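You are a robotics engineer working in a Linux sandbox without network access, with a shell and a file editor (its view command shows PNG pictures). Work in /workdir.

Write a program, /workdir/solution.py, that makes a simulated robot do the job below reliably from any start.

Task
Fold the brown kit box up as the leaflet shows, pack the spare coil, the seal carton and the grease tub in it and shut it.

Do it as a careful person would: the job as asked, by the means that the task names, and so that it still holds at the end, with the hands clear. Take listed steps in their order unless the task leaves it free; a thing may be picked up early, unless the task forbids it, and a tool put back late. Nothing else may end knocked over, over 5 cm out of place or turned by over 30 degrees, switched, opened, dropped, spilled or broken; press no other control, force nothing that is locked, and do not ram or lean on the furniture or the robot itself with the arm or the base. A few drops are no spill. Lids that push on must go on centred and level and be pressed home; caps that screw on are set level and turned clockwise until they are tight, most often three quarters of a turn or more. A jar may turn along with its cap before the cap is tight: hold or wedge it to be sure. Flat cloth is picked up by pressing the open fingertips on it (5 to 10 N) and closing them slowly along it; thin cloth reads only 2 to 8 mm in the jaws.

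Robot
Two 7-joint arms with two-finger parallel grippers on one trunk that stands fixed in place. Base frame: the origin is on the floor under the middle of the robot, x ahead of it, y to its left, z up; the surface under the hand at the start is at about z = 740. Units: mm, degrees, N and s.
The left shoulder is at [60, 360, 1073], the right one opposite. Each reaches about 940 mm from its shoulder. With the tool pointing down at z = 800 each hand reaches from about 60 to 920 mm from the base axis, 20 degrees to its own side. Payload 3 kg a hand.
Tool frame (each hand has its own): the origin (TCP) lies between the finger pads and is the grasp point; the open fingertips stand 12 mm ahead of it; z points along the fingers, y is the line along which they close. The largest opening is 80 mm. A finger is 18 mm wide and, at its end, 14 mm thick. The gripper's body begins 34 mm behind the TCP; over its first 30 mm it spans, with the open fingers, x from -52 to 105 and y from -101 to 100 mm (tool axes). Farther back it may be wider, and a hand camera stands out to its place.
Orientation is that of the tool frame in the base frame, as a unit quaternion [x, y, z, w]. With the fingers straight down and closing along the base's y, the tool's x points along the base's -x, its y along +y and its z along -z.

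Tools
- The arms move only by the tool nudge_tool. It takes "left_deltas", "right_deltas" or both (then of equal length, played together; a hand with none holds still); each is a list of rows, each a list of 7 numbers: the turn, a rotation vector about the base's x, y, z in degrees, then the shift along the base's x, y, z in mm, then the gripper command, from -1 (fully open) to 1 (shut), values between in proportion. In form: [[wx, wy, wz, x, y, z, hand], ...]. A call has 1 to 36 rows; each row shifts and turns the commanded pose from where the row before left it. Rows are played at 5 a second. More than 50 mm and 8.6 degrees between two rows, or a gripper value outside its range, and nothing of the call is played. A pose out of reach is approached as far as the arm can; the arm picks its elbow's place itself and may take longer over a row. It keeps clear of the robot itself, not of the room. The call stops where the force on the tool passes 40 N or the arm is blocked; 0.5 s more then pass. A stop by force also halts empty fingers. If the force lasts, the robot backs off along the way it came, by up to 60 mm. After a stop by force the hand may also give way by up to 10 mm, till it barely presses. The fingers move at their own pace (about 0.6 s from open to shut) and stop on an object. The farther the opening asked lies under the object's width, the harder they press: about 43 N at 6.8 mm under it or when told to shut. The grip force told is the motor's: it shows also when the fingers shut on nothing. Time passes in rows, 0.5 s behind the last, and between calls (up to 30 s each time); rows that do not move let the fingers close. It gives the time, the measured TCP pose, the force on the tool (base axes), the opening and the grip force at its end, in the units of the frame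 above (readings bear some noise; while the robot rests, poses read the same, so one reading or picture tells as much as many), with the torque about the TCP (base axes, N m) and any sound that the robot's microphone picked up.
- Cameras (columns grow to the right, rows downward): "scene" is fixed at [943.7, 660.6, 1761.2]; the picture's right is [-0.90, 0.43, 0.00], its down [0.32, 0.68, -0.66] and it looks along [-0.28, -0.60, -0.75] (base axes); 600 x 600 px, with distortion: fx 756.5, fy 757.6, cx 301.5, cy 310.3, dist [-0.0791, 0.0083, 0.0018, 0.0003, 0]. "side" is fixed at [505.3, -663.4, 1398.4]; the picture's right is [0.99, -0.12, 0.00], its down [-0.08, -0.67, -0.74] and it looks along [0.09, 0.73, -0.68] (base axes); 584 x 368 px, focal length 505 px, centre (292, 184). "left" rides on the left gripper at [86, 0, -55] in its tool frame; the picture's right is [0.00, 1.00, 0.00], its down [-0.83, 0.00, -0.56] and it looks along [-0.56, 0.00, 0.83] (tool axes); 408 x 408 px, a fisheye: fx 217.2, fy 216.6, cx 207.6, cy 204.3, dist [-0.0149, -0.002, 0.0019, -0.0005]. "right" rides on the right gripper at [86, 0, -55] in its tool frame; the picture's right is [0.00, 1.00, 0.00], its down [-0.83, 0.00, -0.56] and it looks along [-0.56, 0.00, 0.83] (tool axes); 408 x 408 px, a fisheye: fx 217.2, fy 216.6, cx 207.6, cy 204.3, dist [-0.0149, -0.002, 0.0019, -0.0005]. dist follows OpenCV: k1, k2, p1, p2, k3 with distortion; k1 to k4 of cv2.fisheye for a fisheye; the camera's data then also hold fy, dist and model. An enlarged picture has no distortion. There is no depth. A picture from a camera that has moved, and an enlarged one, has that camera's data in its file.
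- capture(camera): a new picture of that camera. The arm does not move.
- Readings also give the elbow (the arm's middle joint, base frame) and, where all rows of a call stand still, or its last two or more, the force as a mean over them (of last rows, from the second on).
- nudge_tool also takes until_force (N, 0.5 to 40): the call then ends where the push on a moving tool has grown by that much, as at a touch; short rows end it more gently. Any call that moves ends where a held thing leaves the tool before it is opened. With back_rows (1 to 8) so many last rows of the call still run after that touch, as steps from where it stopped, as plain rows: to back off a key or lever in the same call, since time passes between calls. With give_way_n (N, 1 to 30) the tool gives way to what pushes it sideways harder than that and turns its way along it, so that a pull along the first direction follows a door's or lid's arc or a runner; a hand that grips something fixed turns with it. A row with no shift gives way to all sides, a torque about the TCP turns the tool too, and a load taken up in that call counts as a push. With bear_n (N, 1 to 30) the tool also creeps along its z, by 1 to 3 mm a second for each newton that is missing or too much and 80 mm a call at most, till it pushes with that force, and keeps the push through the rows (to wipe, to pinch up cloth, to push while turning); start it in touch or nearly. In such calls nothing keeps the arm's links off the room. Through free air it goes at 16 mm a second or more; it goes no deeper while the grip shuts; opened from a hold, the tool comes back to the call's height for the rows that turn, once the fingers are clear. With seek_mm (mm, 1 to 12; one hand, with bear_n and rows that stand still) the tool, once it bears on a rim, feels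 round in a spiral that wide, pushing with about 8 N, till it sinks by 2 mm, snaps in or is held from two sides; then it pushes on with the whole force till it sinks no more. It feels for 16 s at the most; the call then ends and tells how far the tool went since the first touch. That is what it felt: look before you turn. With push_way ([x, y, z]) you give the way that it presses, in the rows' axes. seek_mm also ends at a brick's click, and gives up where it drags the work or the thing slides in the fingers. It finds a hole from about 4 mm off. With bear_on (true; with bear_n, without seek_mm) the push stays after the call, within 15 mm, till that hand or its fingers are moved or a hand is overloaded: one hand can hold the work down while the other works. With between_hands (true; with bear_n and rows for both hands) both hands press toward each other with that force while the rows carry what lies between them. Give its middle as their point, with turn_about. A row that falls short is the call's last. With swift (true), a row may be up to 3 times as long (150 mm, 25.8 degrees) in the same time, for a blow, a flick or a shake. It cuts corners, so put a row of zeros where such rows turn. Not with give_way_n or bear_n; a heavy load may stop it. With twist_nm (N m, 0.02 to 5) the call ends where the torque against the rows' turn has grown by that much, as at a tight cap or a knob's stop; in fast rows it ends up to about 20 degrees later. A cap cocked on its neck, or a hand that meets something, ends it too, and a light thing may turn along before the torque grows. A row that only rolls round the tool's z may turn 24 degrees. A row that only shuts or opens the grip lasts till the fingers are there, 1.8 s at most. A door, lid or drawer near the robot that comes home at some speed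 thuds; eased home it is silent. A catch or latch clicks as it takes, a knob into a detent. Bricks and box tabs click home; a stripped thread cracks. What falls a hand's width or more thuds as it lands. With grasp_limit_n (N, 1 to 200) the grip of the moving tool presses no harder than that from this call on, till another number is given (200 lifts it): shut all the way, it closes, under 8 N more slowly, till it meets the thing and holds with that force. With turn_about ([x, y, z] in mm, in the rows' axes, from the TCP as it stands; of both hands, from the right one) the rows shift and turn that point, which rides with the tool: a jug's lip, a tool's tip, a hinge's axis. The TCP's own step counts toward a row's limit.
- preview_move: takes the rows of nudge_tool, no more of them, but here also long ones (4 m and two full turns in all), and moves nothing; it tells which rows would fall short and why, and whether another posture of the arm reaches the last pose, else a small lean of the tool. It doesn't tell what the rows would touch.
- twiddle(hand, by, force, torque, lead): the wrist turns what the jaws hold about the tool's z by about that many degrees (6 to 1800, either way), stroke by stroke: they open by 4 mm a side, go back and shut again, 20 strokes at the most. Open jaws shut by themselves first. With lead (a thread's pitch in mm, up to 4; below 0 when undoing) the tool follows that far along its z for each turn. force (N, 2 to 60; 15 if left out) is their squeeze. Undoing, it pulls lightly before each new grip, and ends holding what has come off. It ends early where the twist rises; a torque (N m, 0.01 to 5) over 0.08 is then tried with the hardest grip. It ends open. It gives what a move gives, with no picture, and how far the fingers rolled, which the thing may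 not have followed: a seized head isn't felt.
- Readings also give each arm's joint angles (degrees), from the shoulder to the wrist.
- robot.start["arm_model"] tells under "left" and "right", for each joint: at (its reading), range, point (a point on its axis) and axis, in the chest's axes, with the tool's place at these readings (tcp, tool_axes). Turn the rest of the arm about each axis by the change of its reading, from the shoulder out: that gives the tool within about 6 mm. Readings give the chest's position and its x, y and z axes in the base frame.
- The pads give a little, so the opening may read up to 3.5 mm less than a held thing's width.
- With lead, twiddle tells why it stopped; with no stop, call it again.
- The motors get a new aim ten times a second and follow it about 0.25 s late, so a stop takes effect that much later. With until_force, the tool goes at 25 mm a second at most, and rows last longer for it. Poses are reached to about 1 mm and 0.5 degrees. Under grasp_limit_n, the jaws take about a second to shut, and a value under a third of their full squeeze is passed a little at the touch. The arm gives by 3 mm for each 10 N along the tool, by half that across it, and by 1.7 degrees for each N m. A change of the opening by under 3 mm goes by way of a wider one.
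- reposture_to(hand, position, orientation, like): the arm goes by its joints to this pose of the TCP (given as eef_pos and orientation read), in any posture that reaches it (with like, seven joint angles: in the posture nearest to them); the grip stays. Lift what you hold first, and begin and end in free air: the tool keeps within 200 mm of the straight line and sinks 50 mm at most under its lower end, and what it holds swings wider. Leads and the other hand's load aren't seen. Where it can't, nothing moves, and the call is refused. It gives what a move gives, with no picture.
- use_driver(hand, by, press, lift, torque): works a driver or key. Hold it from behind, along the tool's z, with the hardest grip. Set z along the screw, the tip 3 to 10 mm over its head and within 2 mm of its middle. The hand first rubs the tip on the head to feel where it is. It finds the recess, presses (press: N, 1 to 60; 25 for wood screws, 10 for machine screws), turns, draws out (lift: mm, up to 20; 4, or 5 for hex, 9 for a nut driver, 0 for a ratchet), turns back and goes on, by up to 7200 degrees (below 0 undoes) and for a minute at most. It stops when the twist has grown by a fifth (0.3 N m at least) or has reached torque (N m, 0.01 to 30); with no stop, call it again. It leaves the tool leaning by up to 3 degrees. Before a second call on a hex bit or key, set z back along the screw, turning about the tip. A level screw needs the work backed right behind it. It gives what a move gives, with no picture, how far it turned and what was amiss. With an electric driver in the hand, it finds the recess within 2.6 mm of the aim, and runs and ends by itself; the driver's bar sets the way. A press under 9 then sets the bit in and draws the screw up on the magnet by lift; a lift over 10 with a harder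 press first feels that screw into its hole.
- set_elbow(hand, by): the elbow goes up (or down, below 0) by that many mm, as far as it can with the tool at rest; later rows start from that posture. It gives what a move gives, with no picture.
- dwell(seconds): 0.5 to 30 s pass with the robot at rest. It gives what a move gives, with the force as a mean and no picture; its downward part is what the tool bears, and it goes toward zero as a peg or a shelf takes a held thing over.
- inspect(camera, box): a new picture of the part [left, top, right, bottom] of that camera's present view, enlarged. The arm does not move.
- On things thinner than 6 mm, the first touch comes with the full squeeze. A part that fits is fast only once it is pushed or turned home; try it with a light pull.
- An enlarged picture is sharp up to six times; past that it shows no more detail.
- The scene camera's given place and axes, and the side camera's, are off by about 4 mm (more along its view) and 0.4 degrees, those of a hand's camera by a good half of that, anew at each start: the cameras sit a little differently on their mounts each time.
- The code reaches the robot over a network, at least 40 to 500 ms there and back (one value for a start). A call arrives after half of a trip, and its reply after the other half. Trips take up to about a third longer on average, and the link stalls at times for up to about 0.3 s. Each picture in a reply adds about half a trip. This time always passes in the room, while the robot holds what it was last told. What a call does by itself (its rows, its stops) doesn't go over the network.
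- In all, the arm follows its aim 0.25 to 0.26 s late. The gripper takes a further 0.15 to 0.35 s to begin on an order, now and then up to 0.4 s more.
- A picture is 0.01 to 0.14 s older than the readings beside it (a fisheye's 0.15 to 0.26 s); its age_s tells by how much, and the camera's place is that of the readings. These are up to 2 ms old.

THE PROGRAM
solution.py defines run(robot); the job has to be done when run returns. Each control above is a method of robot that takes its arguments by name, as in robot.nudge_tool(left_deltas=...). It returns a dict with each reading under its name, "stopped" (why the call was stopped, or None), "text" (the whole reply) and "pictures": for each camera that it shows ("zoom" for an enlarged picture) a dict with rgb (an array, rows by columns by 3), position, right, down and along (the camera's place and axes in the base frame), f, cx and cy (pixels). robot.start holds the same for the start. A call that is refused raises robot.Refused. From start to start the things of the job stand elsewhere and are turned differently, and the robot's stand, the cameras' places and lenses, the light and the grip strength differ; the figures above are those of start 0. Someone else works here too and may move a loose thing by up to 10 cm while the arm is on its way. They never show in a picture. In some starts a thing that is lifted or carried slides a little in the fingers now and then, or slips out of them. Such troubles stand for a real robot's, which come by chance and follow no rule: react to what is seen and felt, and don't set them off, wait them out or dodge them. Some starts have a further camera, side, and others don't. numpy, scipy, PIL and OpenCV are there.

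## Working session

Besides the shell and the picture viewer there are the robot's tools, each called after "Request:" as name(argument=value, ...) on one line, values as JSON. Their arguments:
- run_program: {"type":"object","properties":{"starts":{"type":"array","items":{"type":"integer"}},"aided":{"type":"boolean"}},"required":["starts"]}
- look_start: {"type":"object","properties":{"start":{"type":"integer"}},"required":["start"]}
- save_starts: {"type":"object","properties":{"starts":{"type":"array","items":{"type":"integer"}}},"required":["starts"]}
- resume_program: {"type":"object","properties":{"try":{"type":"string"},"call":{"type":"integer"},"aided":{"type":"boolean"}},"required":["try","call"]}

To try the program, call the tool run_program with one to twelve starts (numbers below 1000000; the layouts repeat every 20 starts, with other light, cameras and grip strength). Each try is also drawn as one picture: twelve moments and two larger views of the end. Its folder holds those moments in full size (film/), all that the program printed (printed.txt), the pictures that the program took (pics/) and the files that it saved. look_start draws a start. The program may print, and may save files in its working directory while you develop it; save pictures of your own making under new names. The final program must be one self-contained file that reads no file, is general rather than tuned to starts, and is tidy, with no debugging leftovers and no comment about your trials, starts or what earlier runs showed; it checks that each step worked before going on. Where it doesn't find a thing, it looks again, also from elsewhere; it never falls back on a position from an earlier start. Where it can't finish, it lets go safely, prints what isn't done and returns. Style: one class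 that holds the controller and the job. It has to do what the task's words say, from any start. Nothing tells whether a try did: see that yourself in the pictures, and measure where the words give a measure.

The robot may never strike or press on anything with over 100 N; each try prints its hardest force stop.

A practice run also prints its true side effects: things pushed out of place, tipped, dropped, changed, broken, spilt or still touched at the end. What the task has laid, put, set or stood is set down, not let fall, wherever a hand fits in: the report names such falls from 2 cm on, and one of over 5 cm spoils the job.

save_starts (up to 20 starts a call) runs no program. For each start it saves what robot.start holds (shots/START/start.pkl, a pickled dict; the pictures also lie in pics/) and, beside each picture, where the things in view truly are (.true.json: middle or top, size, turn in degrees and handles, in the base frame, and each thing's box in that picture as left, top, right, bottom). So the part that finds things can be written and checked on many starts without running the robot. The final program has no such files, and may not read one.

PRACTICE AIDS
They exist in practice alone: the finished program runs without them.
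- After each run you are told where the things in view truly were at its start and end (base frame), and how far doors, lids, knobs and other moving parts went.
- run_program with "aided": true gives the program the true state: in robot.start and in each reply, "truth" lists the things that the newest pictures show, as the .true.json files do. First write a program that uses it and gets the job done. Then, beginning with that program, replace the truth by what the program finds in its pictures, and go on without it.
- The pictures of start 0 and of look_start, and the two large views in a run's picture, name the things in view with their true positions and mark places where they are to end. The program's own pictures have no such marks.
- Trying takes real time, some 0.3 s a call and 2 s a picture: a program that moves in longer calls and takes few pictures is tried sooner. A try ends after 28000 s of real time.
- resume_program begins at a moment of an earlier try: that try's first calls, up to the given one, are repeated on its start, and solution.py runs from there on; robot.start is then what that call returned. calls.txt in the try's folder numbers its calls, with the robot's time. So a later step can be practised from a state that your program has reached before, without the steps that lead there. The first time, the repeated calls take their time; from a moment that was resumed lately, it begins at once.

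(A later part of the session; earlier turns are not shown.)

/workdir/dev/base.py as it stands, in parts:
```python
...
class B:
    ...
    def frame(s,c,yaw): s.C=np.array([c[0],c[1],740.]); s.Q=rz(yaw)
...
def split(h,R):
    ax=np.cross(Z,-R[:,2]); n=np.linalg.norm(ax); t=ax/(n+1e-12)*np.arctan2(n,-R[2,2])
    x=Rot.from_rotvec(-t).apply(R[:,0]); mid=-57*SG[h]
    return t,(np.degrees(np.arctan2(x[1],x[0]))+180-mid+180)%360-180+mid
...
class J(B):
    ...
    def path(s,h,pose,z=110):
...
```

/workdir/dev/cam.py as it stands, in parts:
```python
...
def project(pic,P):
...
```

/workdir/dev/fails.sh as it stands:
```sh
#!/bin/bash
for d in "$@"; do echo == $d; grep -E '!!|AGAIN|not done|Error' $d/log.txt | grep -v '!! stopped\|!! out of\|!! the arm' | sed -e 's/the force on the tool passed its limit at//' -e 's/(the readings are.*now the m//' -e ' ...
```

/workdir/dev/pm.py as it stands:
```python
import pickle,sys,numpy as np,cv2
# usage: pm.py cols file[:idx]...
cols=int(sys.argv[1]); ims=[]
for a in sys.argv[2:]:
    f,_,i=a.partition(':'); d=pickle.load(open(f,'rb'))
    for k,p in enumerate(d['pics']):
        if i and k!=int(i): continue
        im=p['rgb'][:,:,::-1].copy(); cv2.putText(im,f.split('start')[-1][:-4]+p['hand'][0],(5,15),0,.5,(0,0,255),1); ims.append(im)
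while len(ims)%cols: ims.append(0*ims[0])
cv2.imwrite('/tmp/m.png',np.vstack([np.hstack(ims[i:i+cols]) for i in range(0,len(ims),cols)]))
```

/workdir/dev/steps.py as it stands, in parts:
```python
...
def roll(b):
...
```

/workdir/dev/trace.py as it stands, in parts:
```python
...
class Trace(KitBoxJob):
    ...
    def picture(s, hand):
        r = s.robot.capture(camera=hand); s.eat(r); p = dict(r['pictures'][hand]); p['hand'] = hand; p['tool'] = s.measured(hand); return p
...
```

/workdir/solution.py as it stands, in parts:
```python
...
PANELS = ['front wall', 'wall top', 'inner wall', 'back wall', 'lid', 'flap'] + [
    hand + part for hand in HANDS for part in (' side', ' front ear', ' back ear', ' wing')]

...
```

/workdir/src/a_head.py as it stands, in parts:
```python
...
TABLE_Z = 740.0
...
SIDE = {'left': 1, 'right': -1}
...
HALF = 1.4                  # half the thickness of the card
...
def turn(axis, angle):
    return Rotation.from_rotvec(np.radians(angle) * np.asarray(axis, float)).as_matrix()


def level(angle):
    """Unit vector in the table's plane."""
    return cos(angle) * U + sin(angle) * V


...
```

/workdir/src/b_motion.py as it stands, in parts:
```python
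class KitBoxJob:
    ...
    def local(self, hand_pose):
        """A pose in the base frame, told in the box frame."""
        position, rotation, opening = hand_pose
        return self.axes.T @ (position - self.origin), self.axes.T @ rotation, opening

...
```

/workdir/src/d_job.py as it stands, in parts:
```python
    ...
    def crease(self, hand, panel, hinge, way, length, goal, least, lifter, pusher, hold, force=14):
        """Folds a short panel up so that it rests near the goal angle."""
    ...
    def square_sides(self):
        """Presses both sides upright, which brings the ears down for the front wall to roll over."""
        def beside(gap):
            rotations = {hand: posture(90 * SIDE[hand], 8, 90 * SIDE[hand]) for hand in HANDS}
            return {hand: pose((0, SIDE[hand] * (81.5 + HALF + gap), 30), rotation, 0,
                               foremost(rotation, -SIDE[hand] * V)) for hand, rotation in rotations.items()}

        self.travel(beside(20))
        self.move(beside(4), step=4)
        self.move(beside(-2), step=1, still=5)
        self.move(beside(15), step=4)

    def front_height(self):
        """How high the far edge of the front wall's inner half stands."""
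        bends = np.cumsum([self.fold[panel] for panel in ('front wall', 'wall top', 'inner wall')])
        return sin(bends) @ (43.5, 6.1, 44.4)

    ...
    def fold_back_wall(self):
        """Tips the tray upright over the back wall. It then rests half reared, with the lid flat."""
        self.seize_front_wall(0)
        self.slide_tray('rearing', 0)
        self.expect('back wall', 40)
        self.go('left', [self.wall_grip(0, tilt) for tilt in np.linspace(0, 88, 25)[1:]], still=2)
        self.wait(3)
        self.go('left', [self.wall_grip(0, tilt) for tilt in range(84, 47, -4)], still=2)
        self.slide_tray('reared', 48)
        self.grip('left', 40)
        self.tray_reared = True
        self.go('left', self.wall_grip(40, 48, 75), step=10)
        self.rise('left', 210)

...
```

View /tmp/m.png

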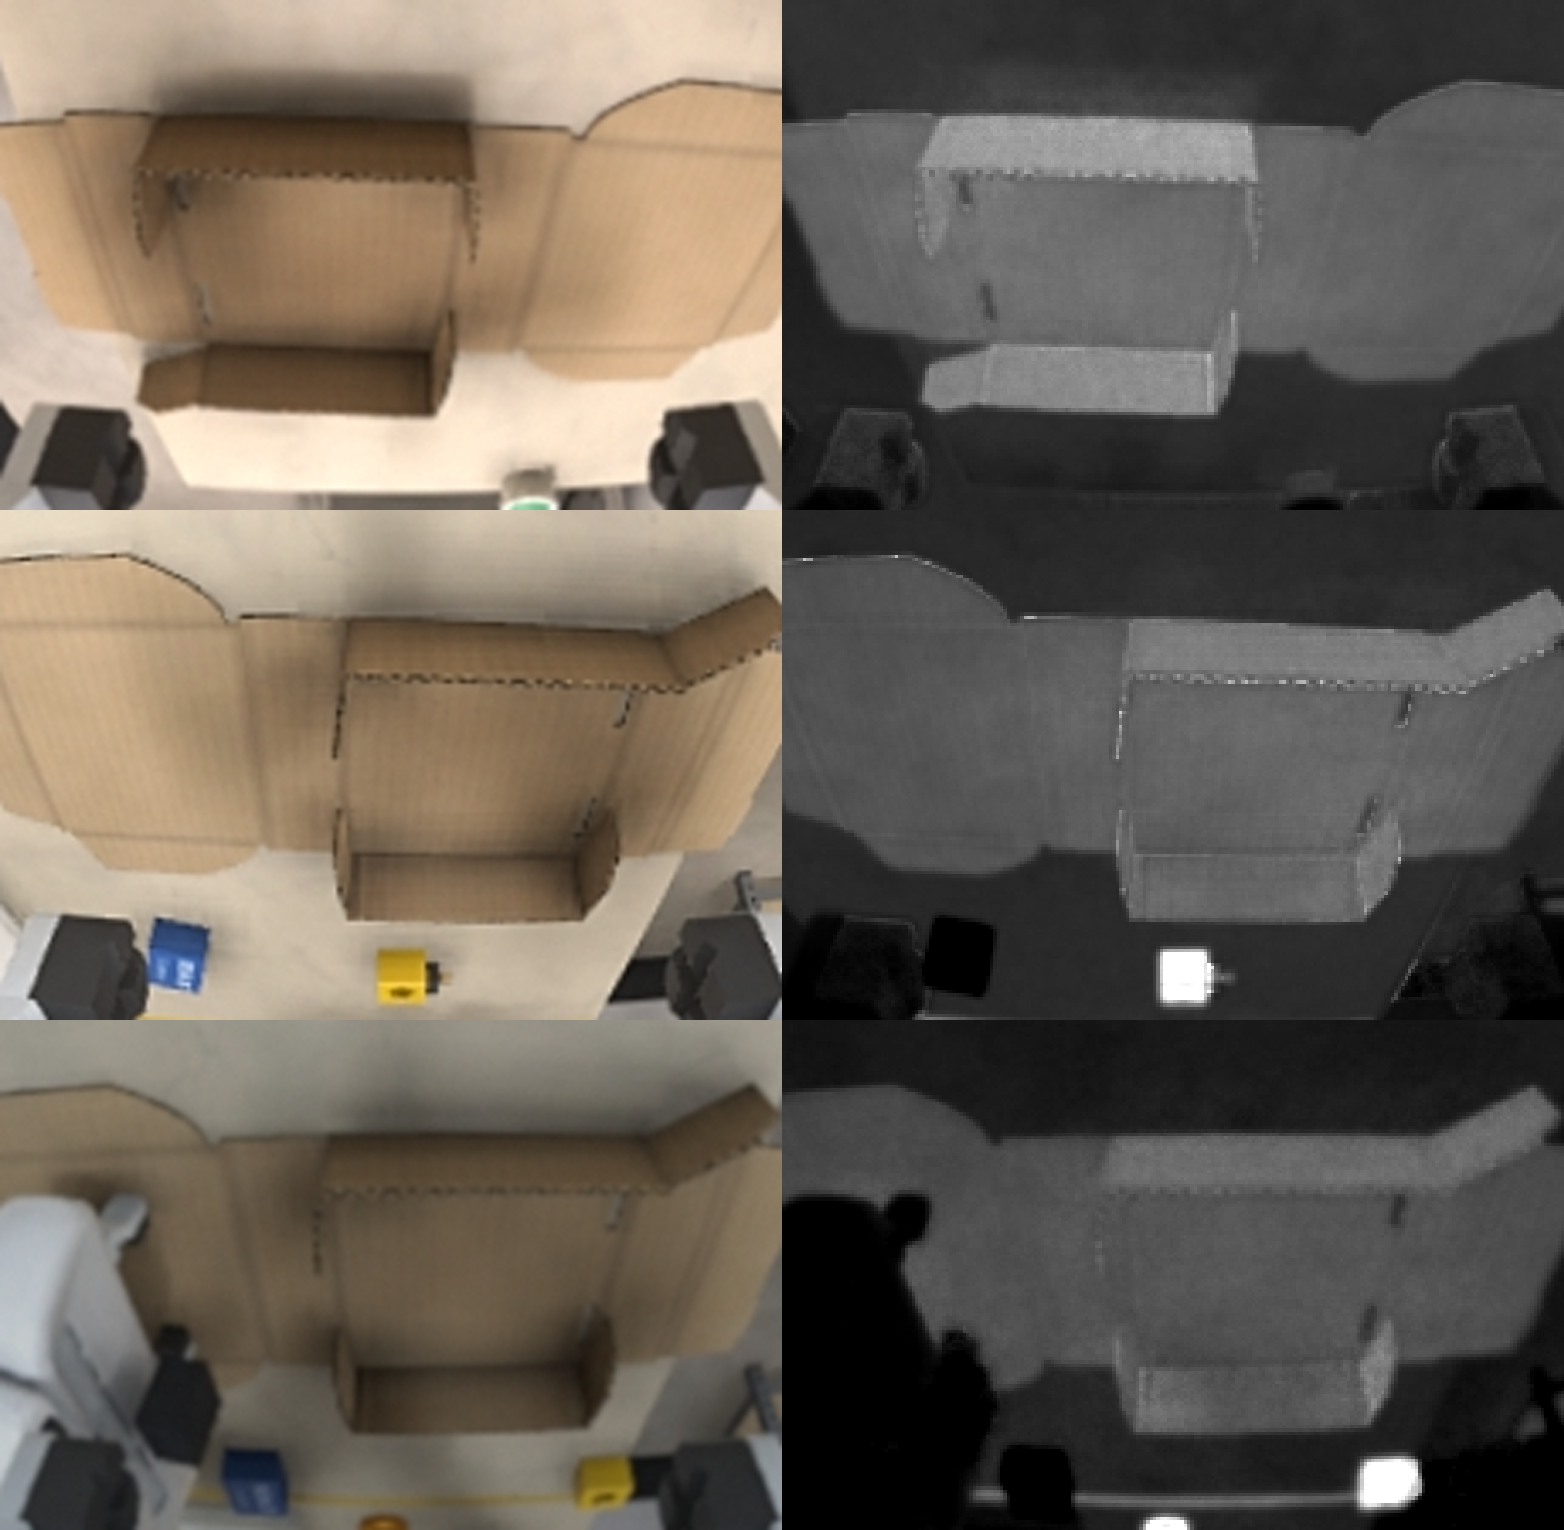

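```bash
cd /workdir && cat > dev/lv.py <<'E'
import pickle,glob,sys,numpy as np,cv2
sys.path.insert(0,'dev'); from cam import project
EDGES = [347, 250, 245, 248, 353, 262, 358, 253, 357, 310, 362, 352, 263, 398, 365, 300, 253, 305, 389, 345]
for run in sorted(glob.glob('runs/04[0-6]*')):
    fs=sorted(glob.glob(run+'/v*.pkl')); st=int(run.split('start')[-1]); out={'left':[],'right':[]}
    for f in fs[::6]:
        d=pickle.load(open(f,'rb'))
        if d['kind']=='thing' or 'pics' not in d: continue
        for p in d['pics']:
            if 'hand' not in p: continue
            L=np.log(p['rgb'].astype(np.float32)+4); w=L[...,0]-L[...,2]
            g=np.mgrid[EDGES[st%20]+15:EDGES[st%20]+400:8,-270:190:8].reshape(2,-1).T; P=np.c_[g,np.full(len(g),740)]
            q=project(p,P).astype(int); ok=(q[:,1]<255)&(q[:,1]>0)&(np.hypot(q[:,0]-207,q[:,1]-204)<195)
            v=w[q[ok,1],q[ok,0]]; h,e=np.histogram(v,np.arange(-.3,1.2,.01)); h=cv2.GaussianBlur(h.astype(np.float32)[:,None],(1,0),2,sigmaY=2)[:,0]
            pk=[i for i in range(1,len(h)-1) if h[i]>h[i-1] and h[i]>=h[i+1] and h[i]>.15*h.max()]
            out[p['hand']].append('/'.join(f'{e[i]*100:.0f}' for i in pk))
    if fs: print(st,*[h[0]+' '+' '.join(v) for h,v in out.items()])
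E
python3 dev/lv.py
```

```text
18 l 27/49 26/50 26/50 r 22/43 21/44 21/44
2 l 10/33 10/34 10/35/44 0/14/36/54 r 14/36 14/38 14/39 -3/14/40
60 l 16/38 16/39 7/17/41/62 17/39 17/41 r 14/37 13/36 13/37 13/38 14/36 14/38
11 l 15/37 r 18/41
22 l 11/33 r 17/40
3 l 15/39 r 21/45
9 l 9/32 r 6/27
16 l 18/41 r 24/44
17 l 20/43 r 17/41
6 l 12/35 r 9/33
100 l 9/31 10/32 9/33 1/11/34/56 r 8/29 8/30 8/31 9/32
21 l 19/41 18/42 19/43/62 19/43 19/42 r 18/38 15/38 15/39 15/39 15/38/51
23 l 15/39 14/38 15/39/59 14/39/56 15/39/47/60 r 17/41 16/40 17/41 17/41 17/41
33 l 11/31 11/33 11/34/50 11/34 r 15/35 12/34 6/12/34/47 12/35
38 l 17/38 16/40 r 21/42 18/41
80 l 6/28 6/29 6/30/48 6/31 r 15/39 14/38 15/39 15/39
120 l -2/20 -2/21 -2/22/40 -2/22 -2/22/43 -2/24/40 r 9/31 9/32 10/34 10/34 10/33 10/34 10/36
41 l 16/38 16/39 16/40 16/42 16/40/61 r 16/36 14/37 15/38 15/39
43 l 15/40 15/40 15/38 15/39 r 15/39 15/39 15/40 15/39 15/38/53
53 l 18/39 18/41 18/42/64 18/42 r 22/42 19/42 19/43/56 19/42
58 l 16/37 16/39 16/39 16/38 16/40 16/38 r 11/31 11/34 10/34 10/33 10/35 11/33
42 l 16/38 r 16/39
140 l 21/42 21/42 19/46 20/42/72 20/42 21/48 r 16/38 16/37 16/42 0/16/44 17/38 17/42
61 l 18/40 18/41 18/41 18/42 18/43/65 18/44 r 21/42 20/42 19/41 19/43 19/43 19/44
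63 l 11/34 11/34 11/34 r 9/31 10/32 9/32
73 l 21/42 22/43 21/44 21/43/68 21/44 r 22/42 20/41 19/42 19/42 19/42
```

```bash
cd /workdir && python3 - <<'E'
import json,glob
EDGES = [347, 250, 245, 248, 353, 262, 358, 253, 357, 310, 362, 352, 263, 398, 365, 300, 253, 305, 389, 345]
LINES = [350,200,250,350,300,200,300,250,300,300,250,350,300,200,350,250,250,300,250,250]
for s in range(20):
    T={}
    for f in glob.glob(f'shots/{s}/pics/*.true.json')+glob.glob(f'shots/{s}/*.true.json'):
        j=json.load(open(f)); j=j if isinstance(j,list) else j.get('things',j)
        for t in j: T[t['name']]=t
    print(s,EDGES[s],LINES[s],*[f"{k[-5:]} {T[k]['centre'][0]:.0f},{T[k]['centre'][1]:.0f},{T[k]['yaw']:.0f}" for k in ('brown kit box','spare coil','seal carton','grease tub','leaflet') if k in T],sep=' | ')
E
python3 dev/pm.py 4 runs/046_start140/v0{02,35,37,39,41,43}_thing.pkl $(ls runs/044_start58/*thing.pkl | head -6)
```

```text
0 | 347 | 350 | t box 551,-33,-101 |  coil 527,181,120 | arton 693,196,73 | e tub 635,-268,151
1 | 250 | 200 | t box 390,-89,-114 |  coil 427,167,-111 | arton 531,97,-155 | e tub 425,-312,148
2 | 245 | 250 | t box 473,-91,-87 |  coil 474,64,155 | arton 621,98,0 | e tub 370,-325,88
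3 | 248 | 350 | t box 412,-26,-23 |  coil 663,337,160 | arton 359,291,37 | e tub 563,-177,168
4 | 353 | 300 | t box 573,26,-104 |  coil 573,183,147 | arton 719,180,-41 | e tub 629,-245,106
5 | 262 | 200 | t box 458,-85,-102 |  coil 360,112,30 | arton 637,60,18 | e tub 516,-310,111 | aflet 858,-210,-89
6 | 358 | 300 | t box 501,-19,-81 |  coil 554,274,-129 | arton 448,188,98 | e tub 731,-208,0
7 | 253 | 250 | t box 469,36,-83 |  coil 591,187,-26 | arton 377,203,-110 | e tub 458,-159,169
8 | 357 | 300 | t box 548,43,-120 |  coil 686,205,122 | arton 546,239,4 | e tub 505,-140,-63
9 | 310 | 300 | t box 448,-30,-119 |  coil 700,80,-46 | arton 676,196,65 | e tub 482,-263,146
10 | 362 | 250 | t box 515,-59,-95 |  coil 565,165,-142 | arton 715,163,172 | e tub 574,-288,76
11 | 352 | 350 | t box 622,-6,-156 |  coil 424,155,-179 | arton 663,307,137 | e tub 458,-99,-92
12 | 263 | 300 | t box 478,80,-84 |  coil 373,263,-15 | arton 573,278,-40 | e tub 412,-257,-128
13 | 398 | 200 | t box 588,-136,-88 |  coil 616,134,9 | arton 493,162,170 | e tub 653,-320,-125
14 | 365 | 350 | t box 589,60,-110 |  coil 456,232,-113 | arton 534,322,-36 | e tub 526,-262,34
15 | 300 | 250 | t box 464,-97,-78 |  coil 431,193,3 | arton 602,189,127 | e tub 601,-244,30
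16 | 253 | 250 | t box 399,-71,-125 |  coil 670,158,-61 | arton 581,73,7 | e tub 550,-339,68
17 | 305 | 300 | t box 480,-23,-87 |  coil 395,175,60 | arton 680,170,151 | e tub 609,-229,-6
18 | 389 | 250 | t box 707,-101,87 |  coil 563,164,-12 | arton 679,137,109 | e tub 618,-287,105
19 | 345 | 250 | t box 547,-63,-103 |  coil 745,145,-26 | arton 470,219,-147 | e tub 506,-337,171
```

View /tmp/m.png

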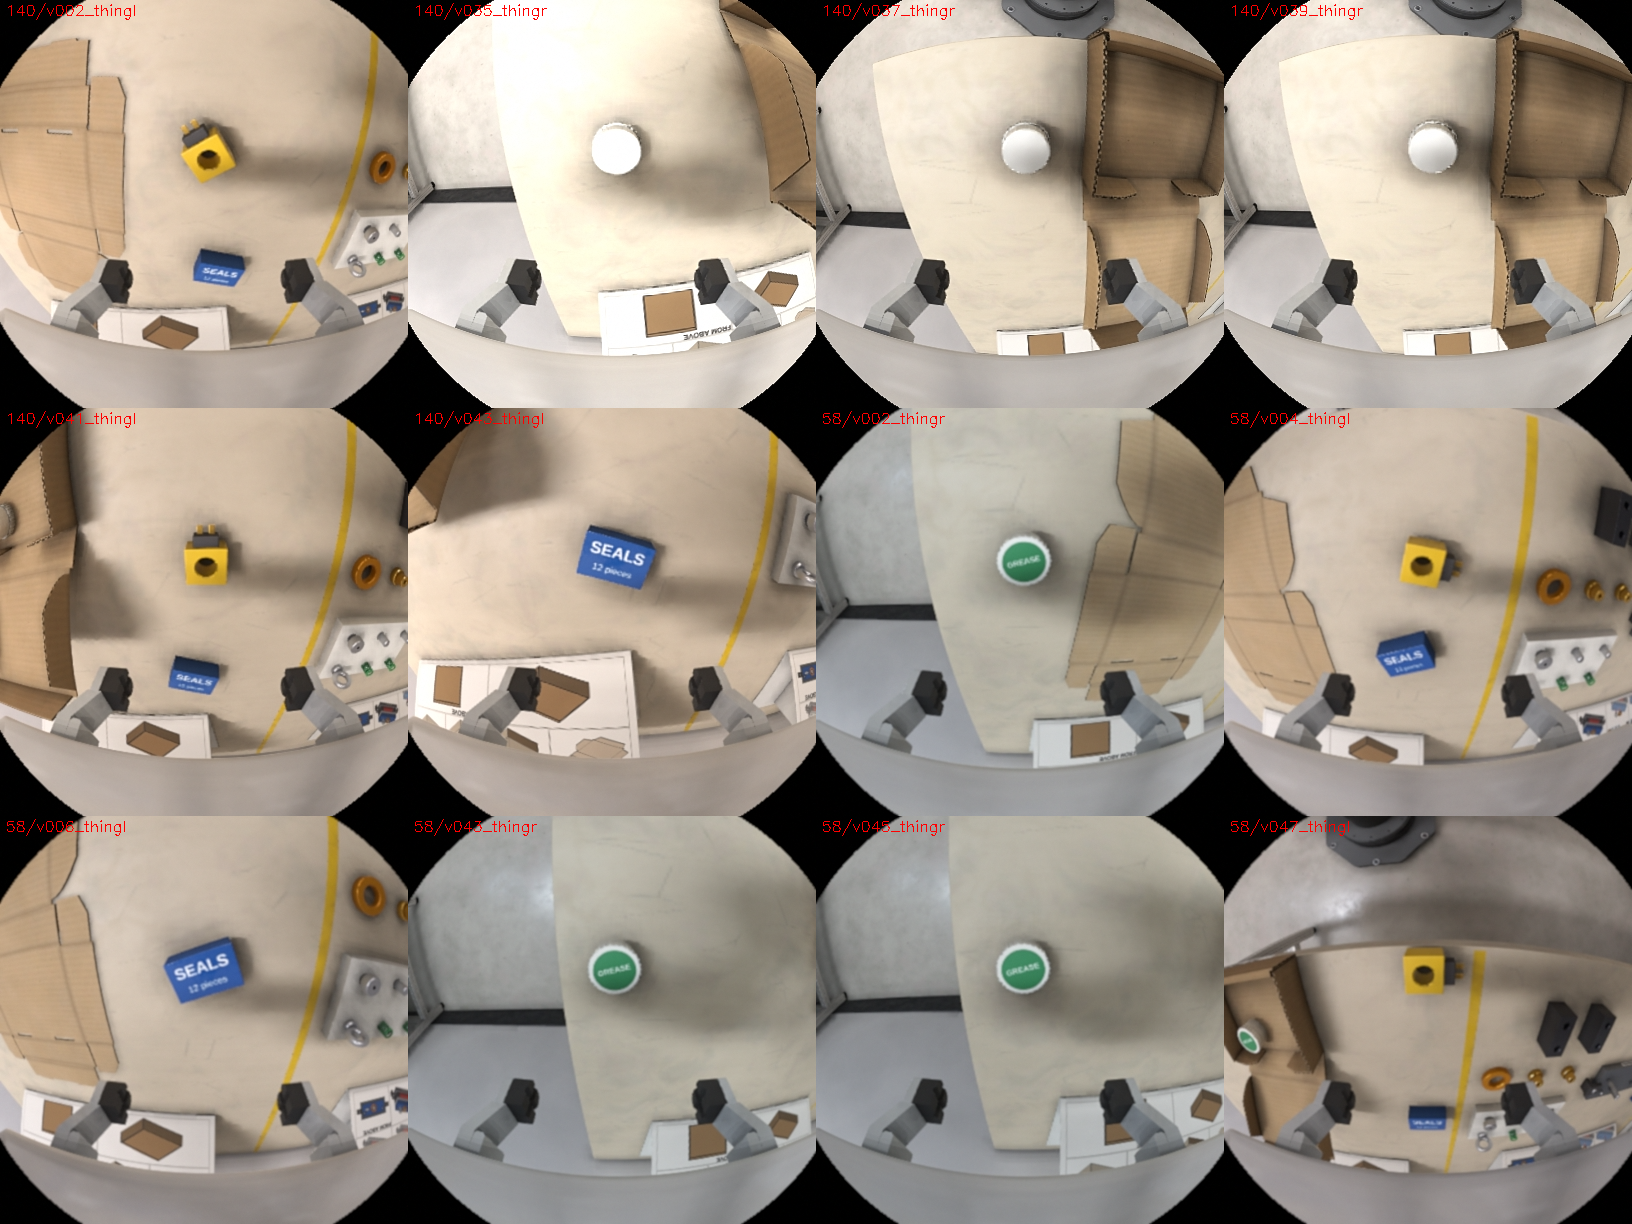

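```bash
cd /workdir/runs && grep '##\|!!' 044_start58/log.txt | sed 's/ J [-0-9, ]*//' | cut -c1-150 | (head -8; echo; tail -8); python3 - <<'E'
import pickle,glob
for r in ('044_start58','046_start140','043_start21','044_start120'):
    last={}
    for f in sorted(glob.glob(r+'/v*.pkl')):
        d=pickle.load(open(f,'rb'))
        for k in ('spare coil','seal carton','grease tub'):
            t=d['T'].get(k)
            if t and (k not in last or max(abs(a-b) for a,b in zip(t['centre'],last[k]))>3): print(f,k,t['centre'],t['yaw'],t['tilt']); last[k]=t['centre']
E
grep -n -A14 '^9[78][0-9]\|97[0-9]\.[0-9] s' 046_start140/calls.txt | head -5; tail -c 600 046_start140/calls.txt
```

```text
4 ## clear the grease tub away| | d0,0,0 
34 ## clear the spare coil away| | d0,0,0 
65 ## clear the seal carton away| | d0,0,0 
97 ## lay the blank straight| | d0,0,0 
132 ## lay the blank straight AGAIN| | d0,0,0 
157 ## lay the blank straight AGAIN| | d0,0,0 
185 ## lay the blank straight AGAIN| | d0,0,0 
209 ## lay the blank straight AGAIN| | d0,0,0 

044_start58/v001_table.pkl spare coil [563.0, 164.0, 754.0] -12.0 0
044_start58/v001_table.pkl seal carton [679.0, 138.0, 753.0] 109.0 0
044_start58/v001_table.pkl grease tub [618.0, -287.0, 754.0] 105.0 0
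044_start58/v003_box.pkl grease tub [640.0, -335.0, 754.0] 105.0 0
044_start58/v005_box.pkl spare coil [428.0, 210.0, 754.0] 0.0 0
044_start58/v007_box.pkl seal carton [678.0, 205.0, 753.0] 90.0 0
044_start58/v044_box.pkl grease tub [718.0, -324.0, 754.0] 106.0 0
044_start58/v046_box.pkl grease tub [507.0, -46.0, 756.0] 106.0 0
044_start58/v048_box.pkl spare coil [508.0, 24.0, 757.0] 0.0 0
044_start58/v048_box.pkl grease tub [508.0, -50.0, 756.0] 104.0 0
044_start58/v050_box.pkl seal carton [454.0, -9.0, 756.0] 91.0 0
046_start140/v001_table.pkl spare coil [527.0, 181.0, 754.0] 120.0 0
046_start140/v001_table.pkl seal carton [693.0, 196.0, 753.0] 73.0 0
046_start140/v001_table.pkl grease tub [635.0, -268.0, 754.0] 151.0 0
046_start140/v003_box.pkl spare coil [528.0, 215.0, 754.0] 90.0 0
046_start140/v034_box.pkl grease tub [637.0, -173.0, 753.0] -152.0 180
046_start140/v036_box.pkl grease tub [460.0, -136.0, 753.0] -142.0 180
046_start140/v040_box.pkl grease tub [457.0, -31.0, 756.0] -141.0 180
046_start140/v042_box.pkl spare coil [455.0, 43.0, 757.0] 93.0 0
046_start140/v042_box.pkl grease tub [458.0, -27.0, 756.0] -141.0 180
046_start140/v044_box.pkl seal carton [402.0, 6.0, 756.0] 93.0 0
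046_start140/v045_box.pkl grease tub [462.0, -27.0, 756.0] -140.0 180
043_start21/v001_table.pkl spare coil [427.0, 167.0, 754.0] -111.0 0
043_start21/v001_table.pkl seal carton [531.0, 97.0, 753.0] -155.0 0
043_start21/v001_table.pkl grease tub [425.0, -312.0, 754.0] 148.0 0
043_start21/v003_box.pkl seal carton [540.0, 155.0, 753.0] -90.0 0
043_start21/v034_box.pkl grease tub [465.0, -261.0, 754.0] 147.0 0
043_start21/v036_box.pkl grease tub [437.0, -95.0, 756.0] 146.0 0
043_start21/v038_box.pkl spare coil [438.0, -26.0, 757.0] -90.0 0
043_start21/v040_box.pkl seal carton [384.0, -58.0, 756.0] -90.0 0
043_start21/v041_box.pkl spare coil [444.0, -30.0, 757.0] -91.0 0
043_start21/v041_box.pkl grease tub [444.0, -97.0, 756.0] 145.0 0
044_start120/v001_table.pkl spare coil [527.0, 181.0, 754.0] 120.0 0
044_start120/v001_table.pkl seal carton [693.0, 196.0, 753.0] 73.0 0
044_start120/v001_table.pkl grease tub [635.0, -268.0, 754.0] 151.0 0
044_start120/v003_box.pkl spare coil [527.0, 215.0, 754.0] 91.0 0
044_start120/v035_box.pkl grease tub [466.0, -36.0, 756.0] 150.0 0
044_start120/v037_box.pkl spare coil [465.0, 35.0, 757.0] 90.0 0
044_start120/v037_box.pkl grease tub [466.0, -32.0, 756.0] 150.0 0
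044_start120/v039_box.pkl seal carton [411.0, 1.0, 756.0] 90.0 0
044_start120/v040_box.pkl seal carton [405.0, -1.0, 756.0] 91.0 0
506:506 970.6 s nudge_tool
507:507 974.4 s nudge_tool
508:508 974.6 s capture
509:509 975.9 s nudge_tool
510:510 978.0 s nudge_tool
232.7 s nudge_tool
631 1234.6 s nudge_tool
632 1236.3 s nudge_tool
633 1238.1 s nudge_tool
634 1240.0 s nudge_tool
635 1241.9 s nudge_tool
636 1245.5 s dwell
637 1247.0 s nudge_tool
638 1248.8 s nudge_tool
639 1250.7 s nudge_tool
640 1252.8 s nudge_tool
641 1254.8 s nudge_tool
642 1258.9 s nudge_tool
643 1259.1 s capture
644 1259.3 s capture
645 1259.5 s capture
646 1259.8 s inspect
647 1290.6 s dwell
648 1292.1 s nudge_tool
649 1292.2 s capture
650 1292.5 s capture
651 1292.7 s capture
652 1293.0 s inspect
653 1294.5 s nudge_tool
654 1294.7 s capture
655 1295.0 s capture
656 1295.2 s capture
```

```bash
cd /workdir && cat > src/a_model.py <<'E'

def mirrored(*corners):
    return [*corners, *((u, -v) for u, v in corners[::-1])]


def blank_panels():
    """For each panel: the panel it hangs on, the way it leads from their crease, and its flat outline,
    whose first corner lies on that crease."""
    panels = {
        'floor': (None, 180, mirrored((69, 81.5), (-69, 81.5))),
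        'front wall': ('floor', 180, mirrored((-69, 83), (-112.5, 83))),
        'wall top': ('front wall', 180, mirrored((-112.5, 79), (-118.6, 79))),
        'inner wall': ('wall top', 180, mirrored((-118.6, 79), (-160.3, 76), (-160.3, 63), (-163, 60),
                                                 (-163, 30), (-160.3, 27))),
        'back wall': ('floor', 0, mirrored((69, 83), (112.5, 83))),
        'lid': ('back wall', 0, mirrored((112.5, 77.5), (240.5, 77.5))),
        'flap': ('lid', 0, mirrored((240.5, 77), (274.5, 61)))}
    for hand, side in SIDE.items():
        for part, parent, way, outline in (
                ('side', 'floor', 90, [(-66, 81.5), (-66, 125), (66, 125), (66, 81.5)]),
                ('front ear', hand + ' side', 180,
                 [(-66, 85.5), (-121.5, 85.5), (-121.5, 113), (-101, 123.5), (-66, 123.5)]),
                ('back ear', hand + ' side', 0, [(66, 85.5), (116.5, 85.5), (116.5, 113), (97, 123), (66, 123)]),
                ('wing', 'lid', 90, [(118, 77.5), (128, 94), (142, 106), (157, 114), (220, 113), (234, 77.5)])):
            panels[f'{hand} {part}'] = parent, way * side, [(u, v * side) for u, v in outline]
    return panels


def rim_points():
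    """Points along the edges of each panel. Each comes four times: in place, moved along its edge,
    moved out of its panel, and moved to the card's face."""
    rims = {}
    for name, (_, _, outline) in PANELS.items():
        corners = np.c_[outline, np.full(len(outline), HALF)]
        rims[name] = []
        for first, second in zip(corners, np.roll(corners, -1, axis=0)):
            length = np.linalg.norm(second - first)
            along, count = (second - first) / length, 1 + int(length / 5)
            out = np.cross(along, Z) * np.sign(np.cross(along, Z) @ (first - corners.mean(axis=0)))
            rims[name] += [first + (k + .5) / count * length * along + [0 * Z, along, out, HALF * Z]
                           for k in range(count)]
    return {name: np.array(points) for name, points in rims.items()}


PANELS = blank_panels()
RIMS = rim_points()
OWNER = np.repeat(list(RIMS), list(map(len, RIMS.values())))
FOLDS = list(PANELS)[1:]


def folded(shape, tray_reared):
    """The rim points in the base frame. A shape holds the floor's x, y and yaw, then the folds."""
    angles = dict(zip(FOLDS, shape[3:]))
    angles['floor'] = tray_reared * angles['back wall']
    frames = {None: (turn(Z, shape[2]), np.r_[shape[:2], TABLE_Z])}
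    for name, (parent, way, outline) in PANELS.items():
        (axes, origin), crease = frames[parent], np.r_[outline[0], HALF]
        bend = turn(level(way - 90), angles[name])
        frames[name] = axes @ bend, origin + axes @ (crease - bend @ crease)
    return np.concatenate([RIMS[name] @ frames[name][0].T + frames[name][1] for name in PANELS])


def project(view, points, mount):
    """Pixels of points in a hand's fisheye picture; mount is the camera's shift and turn off its given place."""
    axes = np.array([view['right'], view['down'], view['along']]).T
    seen = ((points - view['position']) @ axes - mount[:3]) @ turn(mount[3:], 1)
    aside = np.hypot(seen[..., 0], seen[..., 1]) + 1e-9
    angle = np.arctan2(aside, seen[..., 2])
    scale = angle * np.polyval([*view['dist'][::-1], 1], angle ** 2) / aside
    return seen[..., :2] * scale[..., None] * (view['f'], view['fy']) + (view['cx'] - .5, view['cy'] - .5)


def sample(image, pixels):
    """The image's values at a two-dimensional array of pixels; NaN where there is no picture."""
    return cv2.remap(image, pixels.astype(np.float32), None, cv2.INTER_LINEAR, borderValue=np.nan)


def silhouette(view, pixels):
    """The mask that the panels fill, given the pixels of their rim points."""
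    mask = np.zeros(view['rgb'].shape[:2], np.uint8)
    for name in PANELS:
        cv2.fillPoly(mask, [np.int32(16 * pixels[OWNER == name])], 1, shift=4)
    return mask


E
python3 - <<'E'
import pickle,numpy as np,cv2
# own-hand mask from pixel variance across pictures
import glob
for hand in ('left',):
    ims=[]
    for f in sorted(glob.glob('/workdir/runs/04[3-6]*/v*.pkl'))[::5]:
        d=pickle.load(open(f,'rb'))
        ims+=[p['rgb'] for p in d['pics'] if p.get('hand')==hand]
    m=np.mean(ims,0).astype(np.uint8); m=cv2.resize(m[:,:,::-1],None,fx=2,fy=2)
    for k in range(0,408,40): cv2.line(m,(2*k,0),(2*k,815),(0,0,255),1); cv2.line(m,(0,2*k),(815,2*k),(0,0,255),1)
    cv2.imwrite('/tmp/m.png',m); print(len(ims))
for s in (0,1,2,3,7):
    d=pickle.load(open(f'/workdir/shots/{s}/start.pkl','rb')); print([(k,p['f'],p.get('fy'),p['cx'],p['cy'],p['rgb'].shape,p.get('model'),p.get('dist')) for k,p in d['pictures'].items() if k in('left','right')])
E
```

```text
85
[('right', 217.2, 216.6, 207.6, 204.3, (408, 408, 3), 'fisheye', array([-0.0149, -0.002 ,  0.0019, -0.0005])), ('left', 217.2, 216.6, 207.6, 204.3, (408, 408, 3), 'fisheye', array([-0.0149, -0.002 ,  0.0019, -0.0005]))]
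[('right', 217.2, 216.6, 207.6, 204.3, (408, 408, 3), 'fisheye', array([-0.0149, -0.002 ,  0.0019, -0.0005])), ('left', 217.2, 216.6, 207.6, 204.3, (408, 408, 3), 'fisheye', array([-0.0149, -0.002 ,  0.0019, -0.0005]))]
[('right', 217.2, 216.6, 207.6, 204.3, (408, 408, 3), 'fisheye', array([-0.0149, -0.002 ,  0.0019, -0.0005])), ('left', 217.2, 216.6, 207.6, 204.3, (408, 408, 3), 'fisheye', array([-0.0149, -0.002 ,  0.0019, -0.0005]))]
[('right', 217.2, 216.6, 207.6, 204.3, (408, 408, 3), 'fisheye', array([-0.0149, -0.002 ,  0.0019, -0.0005])), ('left', 217.2, 216.6, 207.6, 204.3, (408, 408, 3), 'fisheye', array([-0.0149, -0.002 ,  0.0019, -0.0005]))]
[('right', 217.2, 216.6, 207.6, 204.3, (408, 408, 3), 'fisheye', array([-0.0149, -0.002 ,  0.0019, -0.0005])), ('left', 217.2, 216.6, 207.6, 204.3, (408, 408, 3), 'fisheye', array([-0.0149, -0.002 ,  0.0019, -0.0005]))]
```

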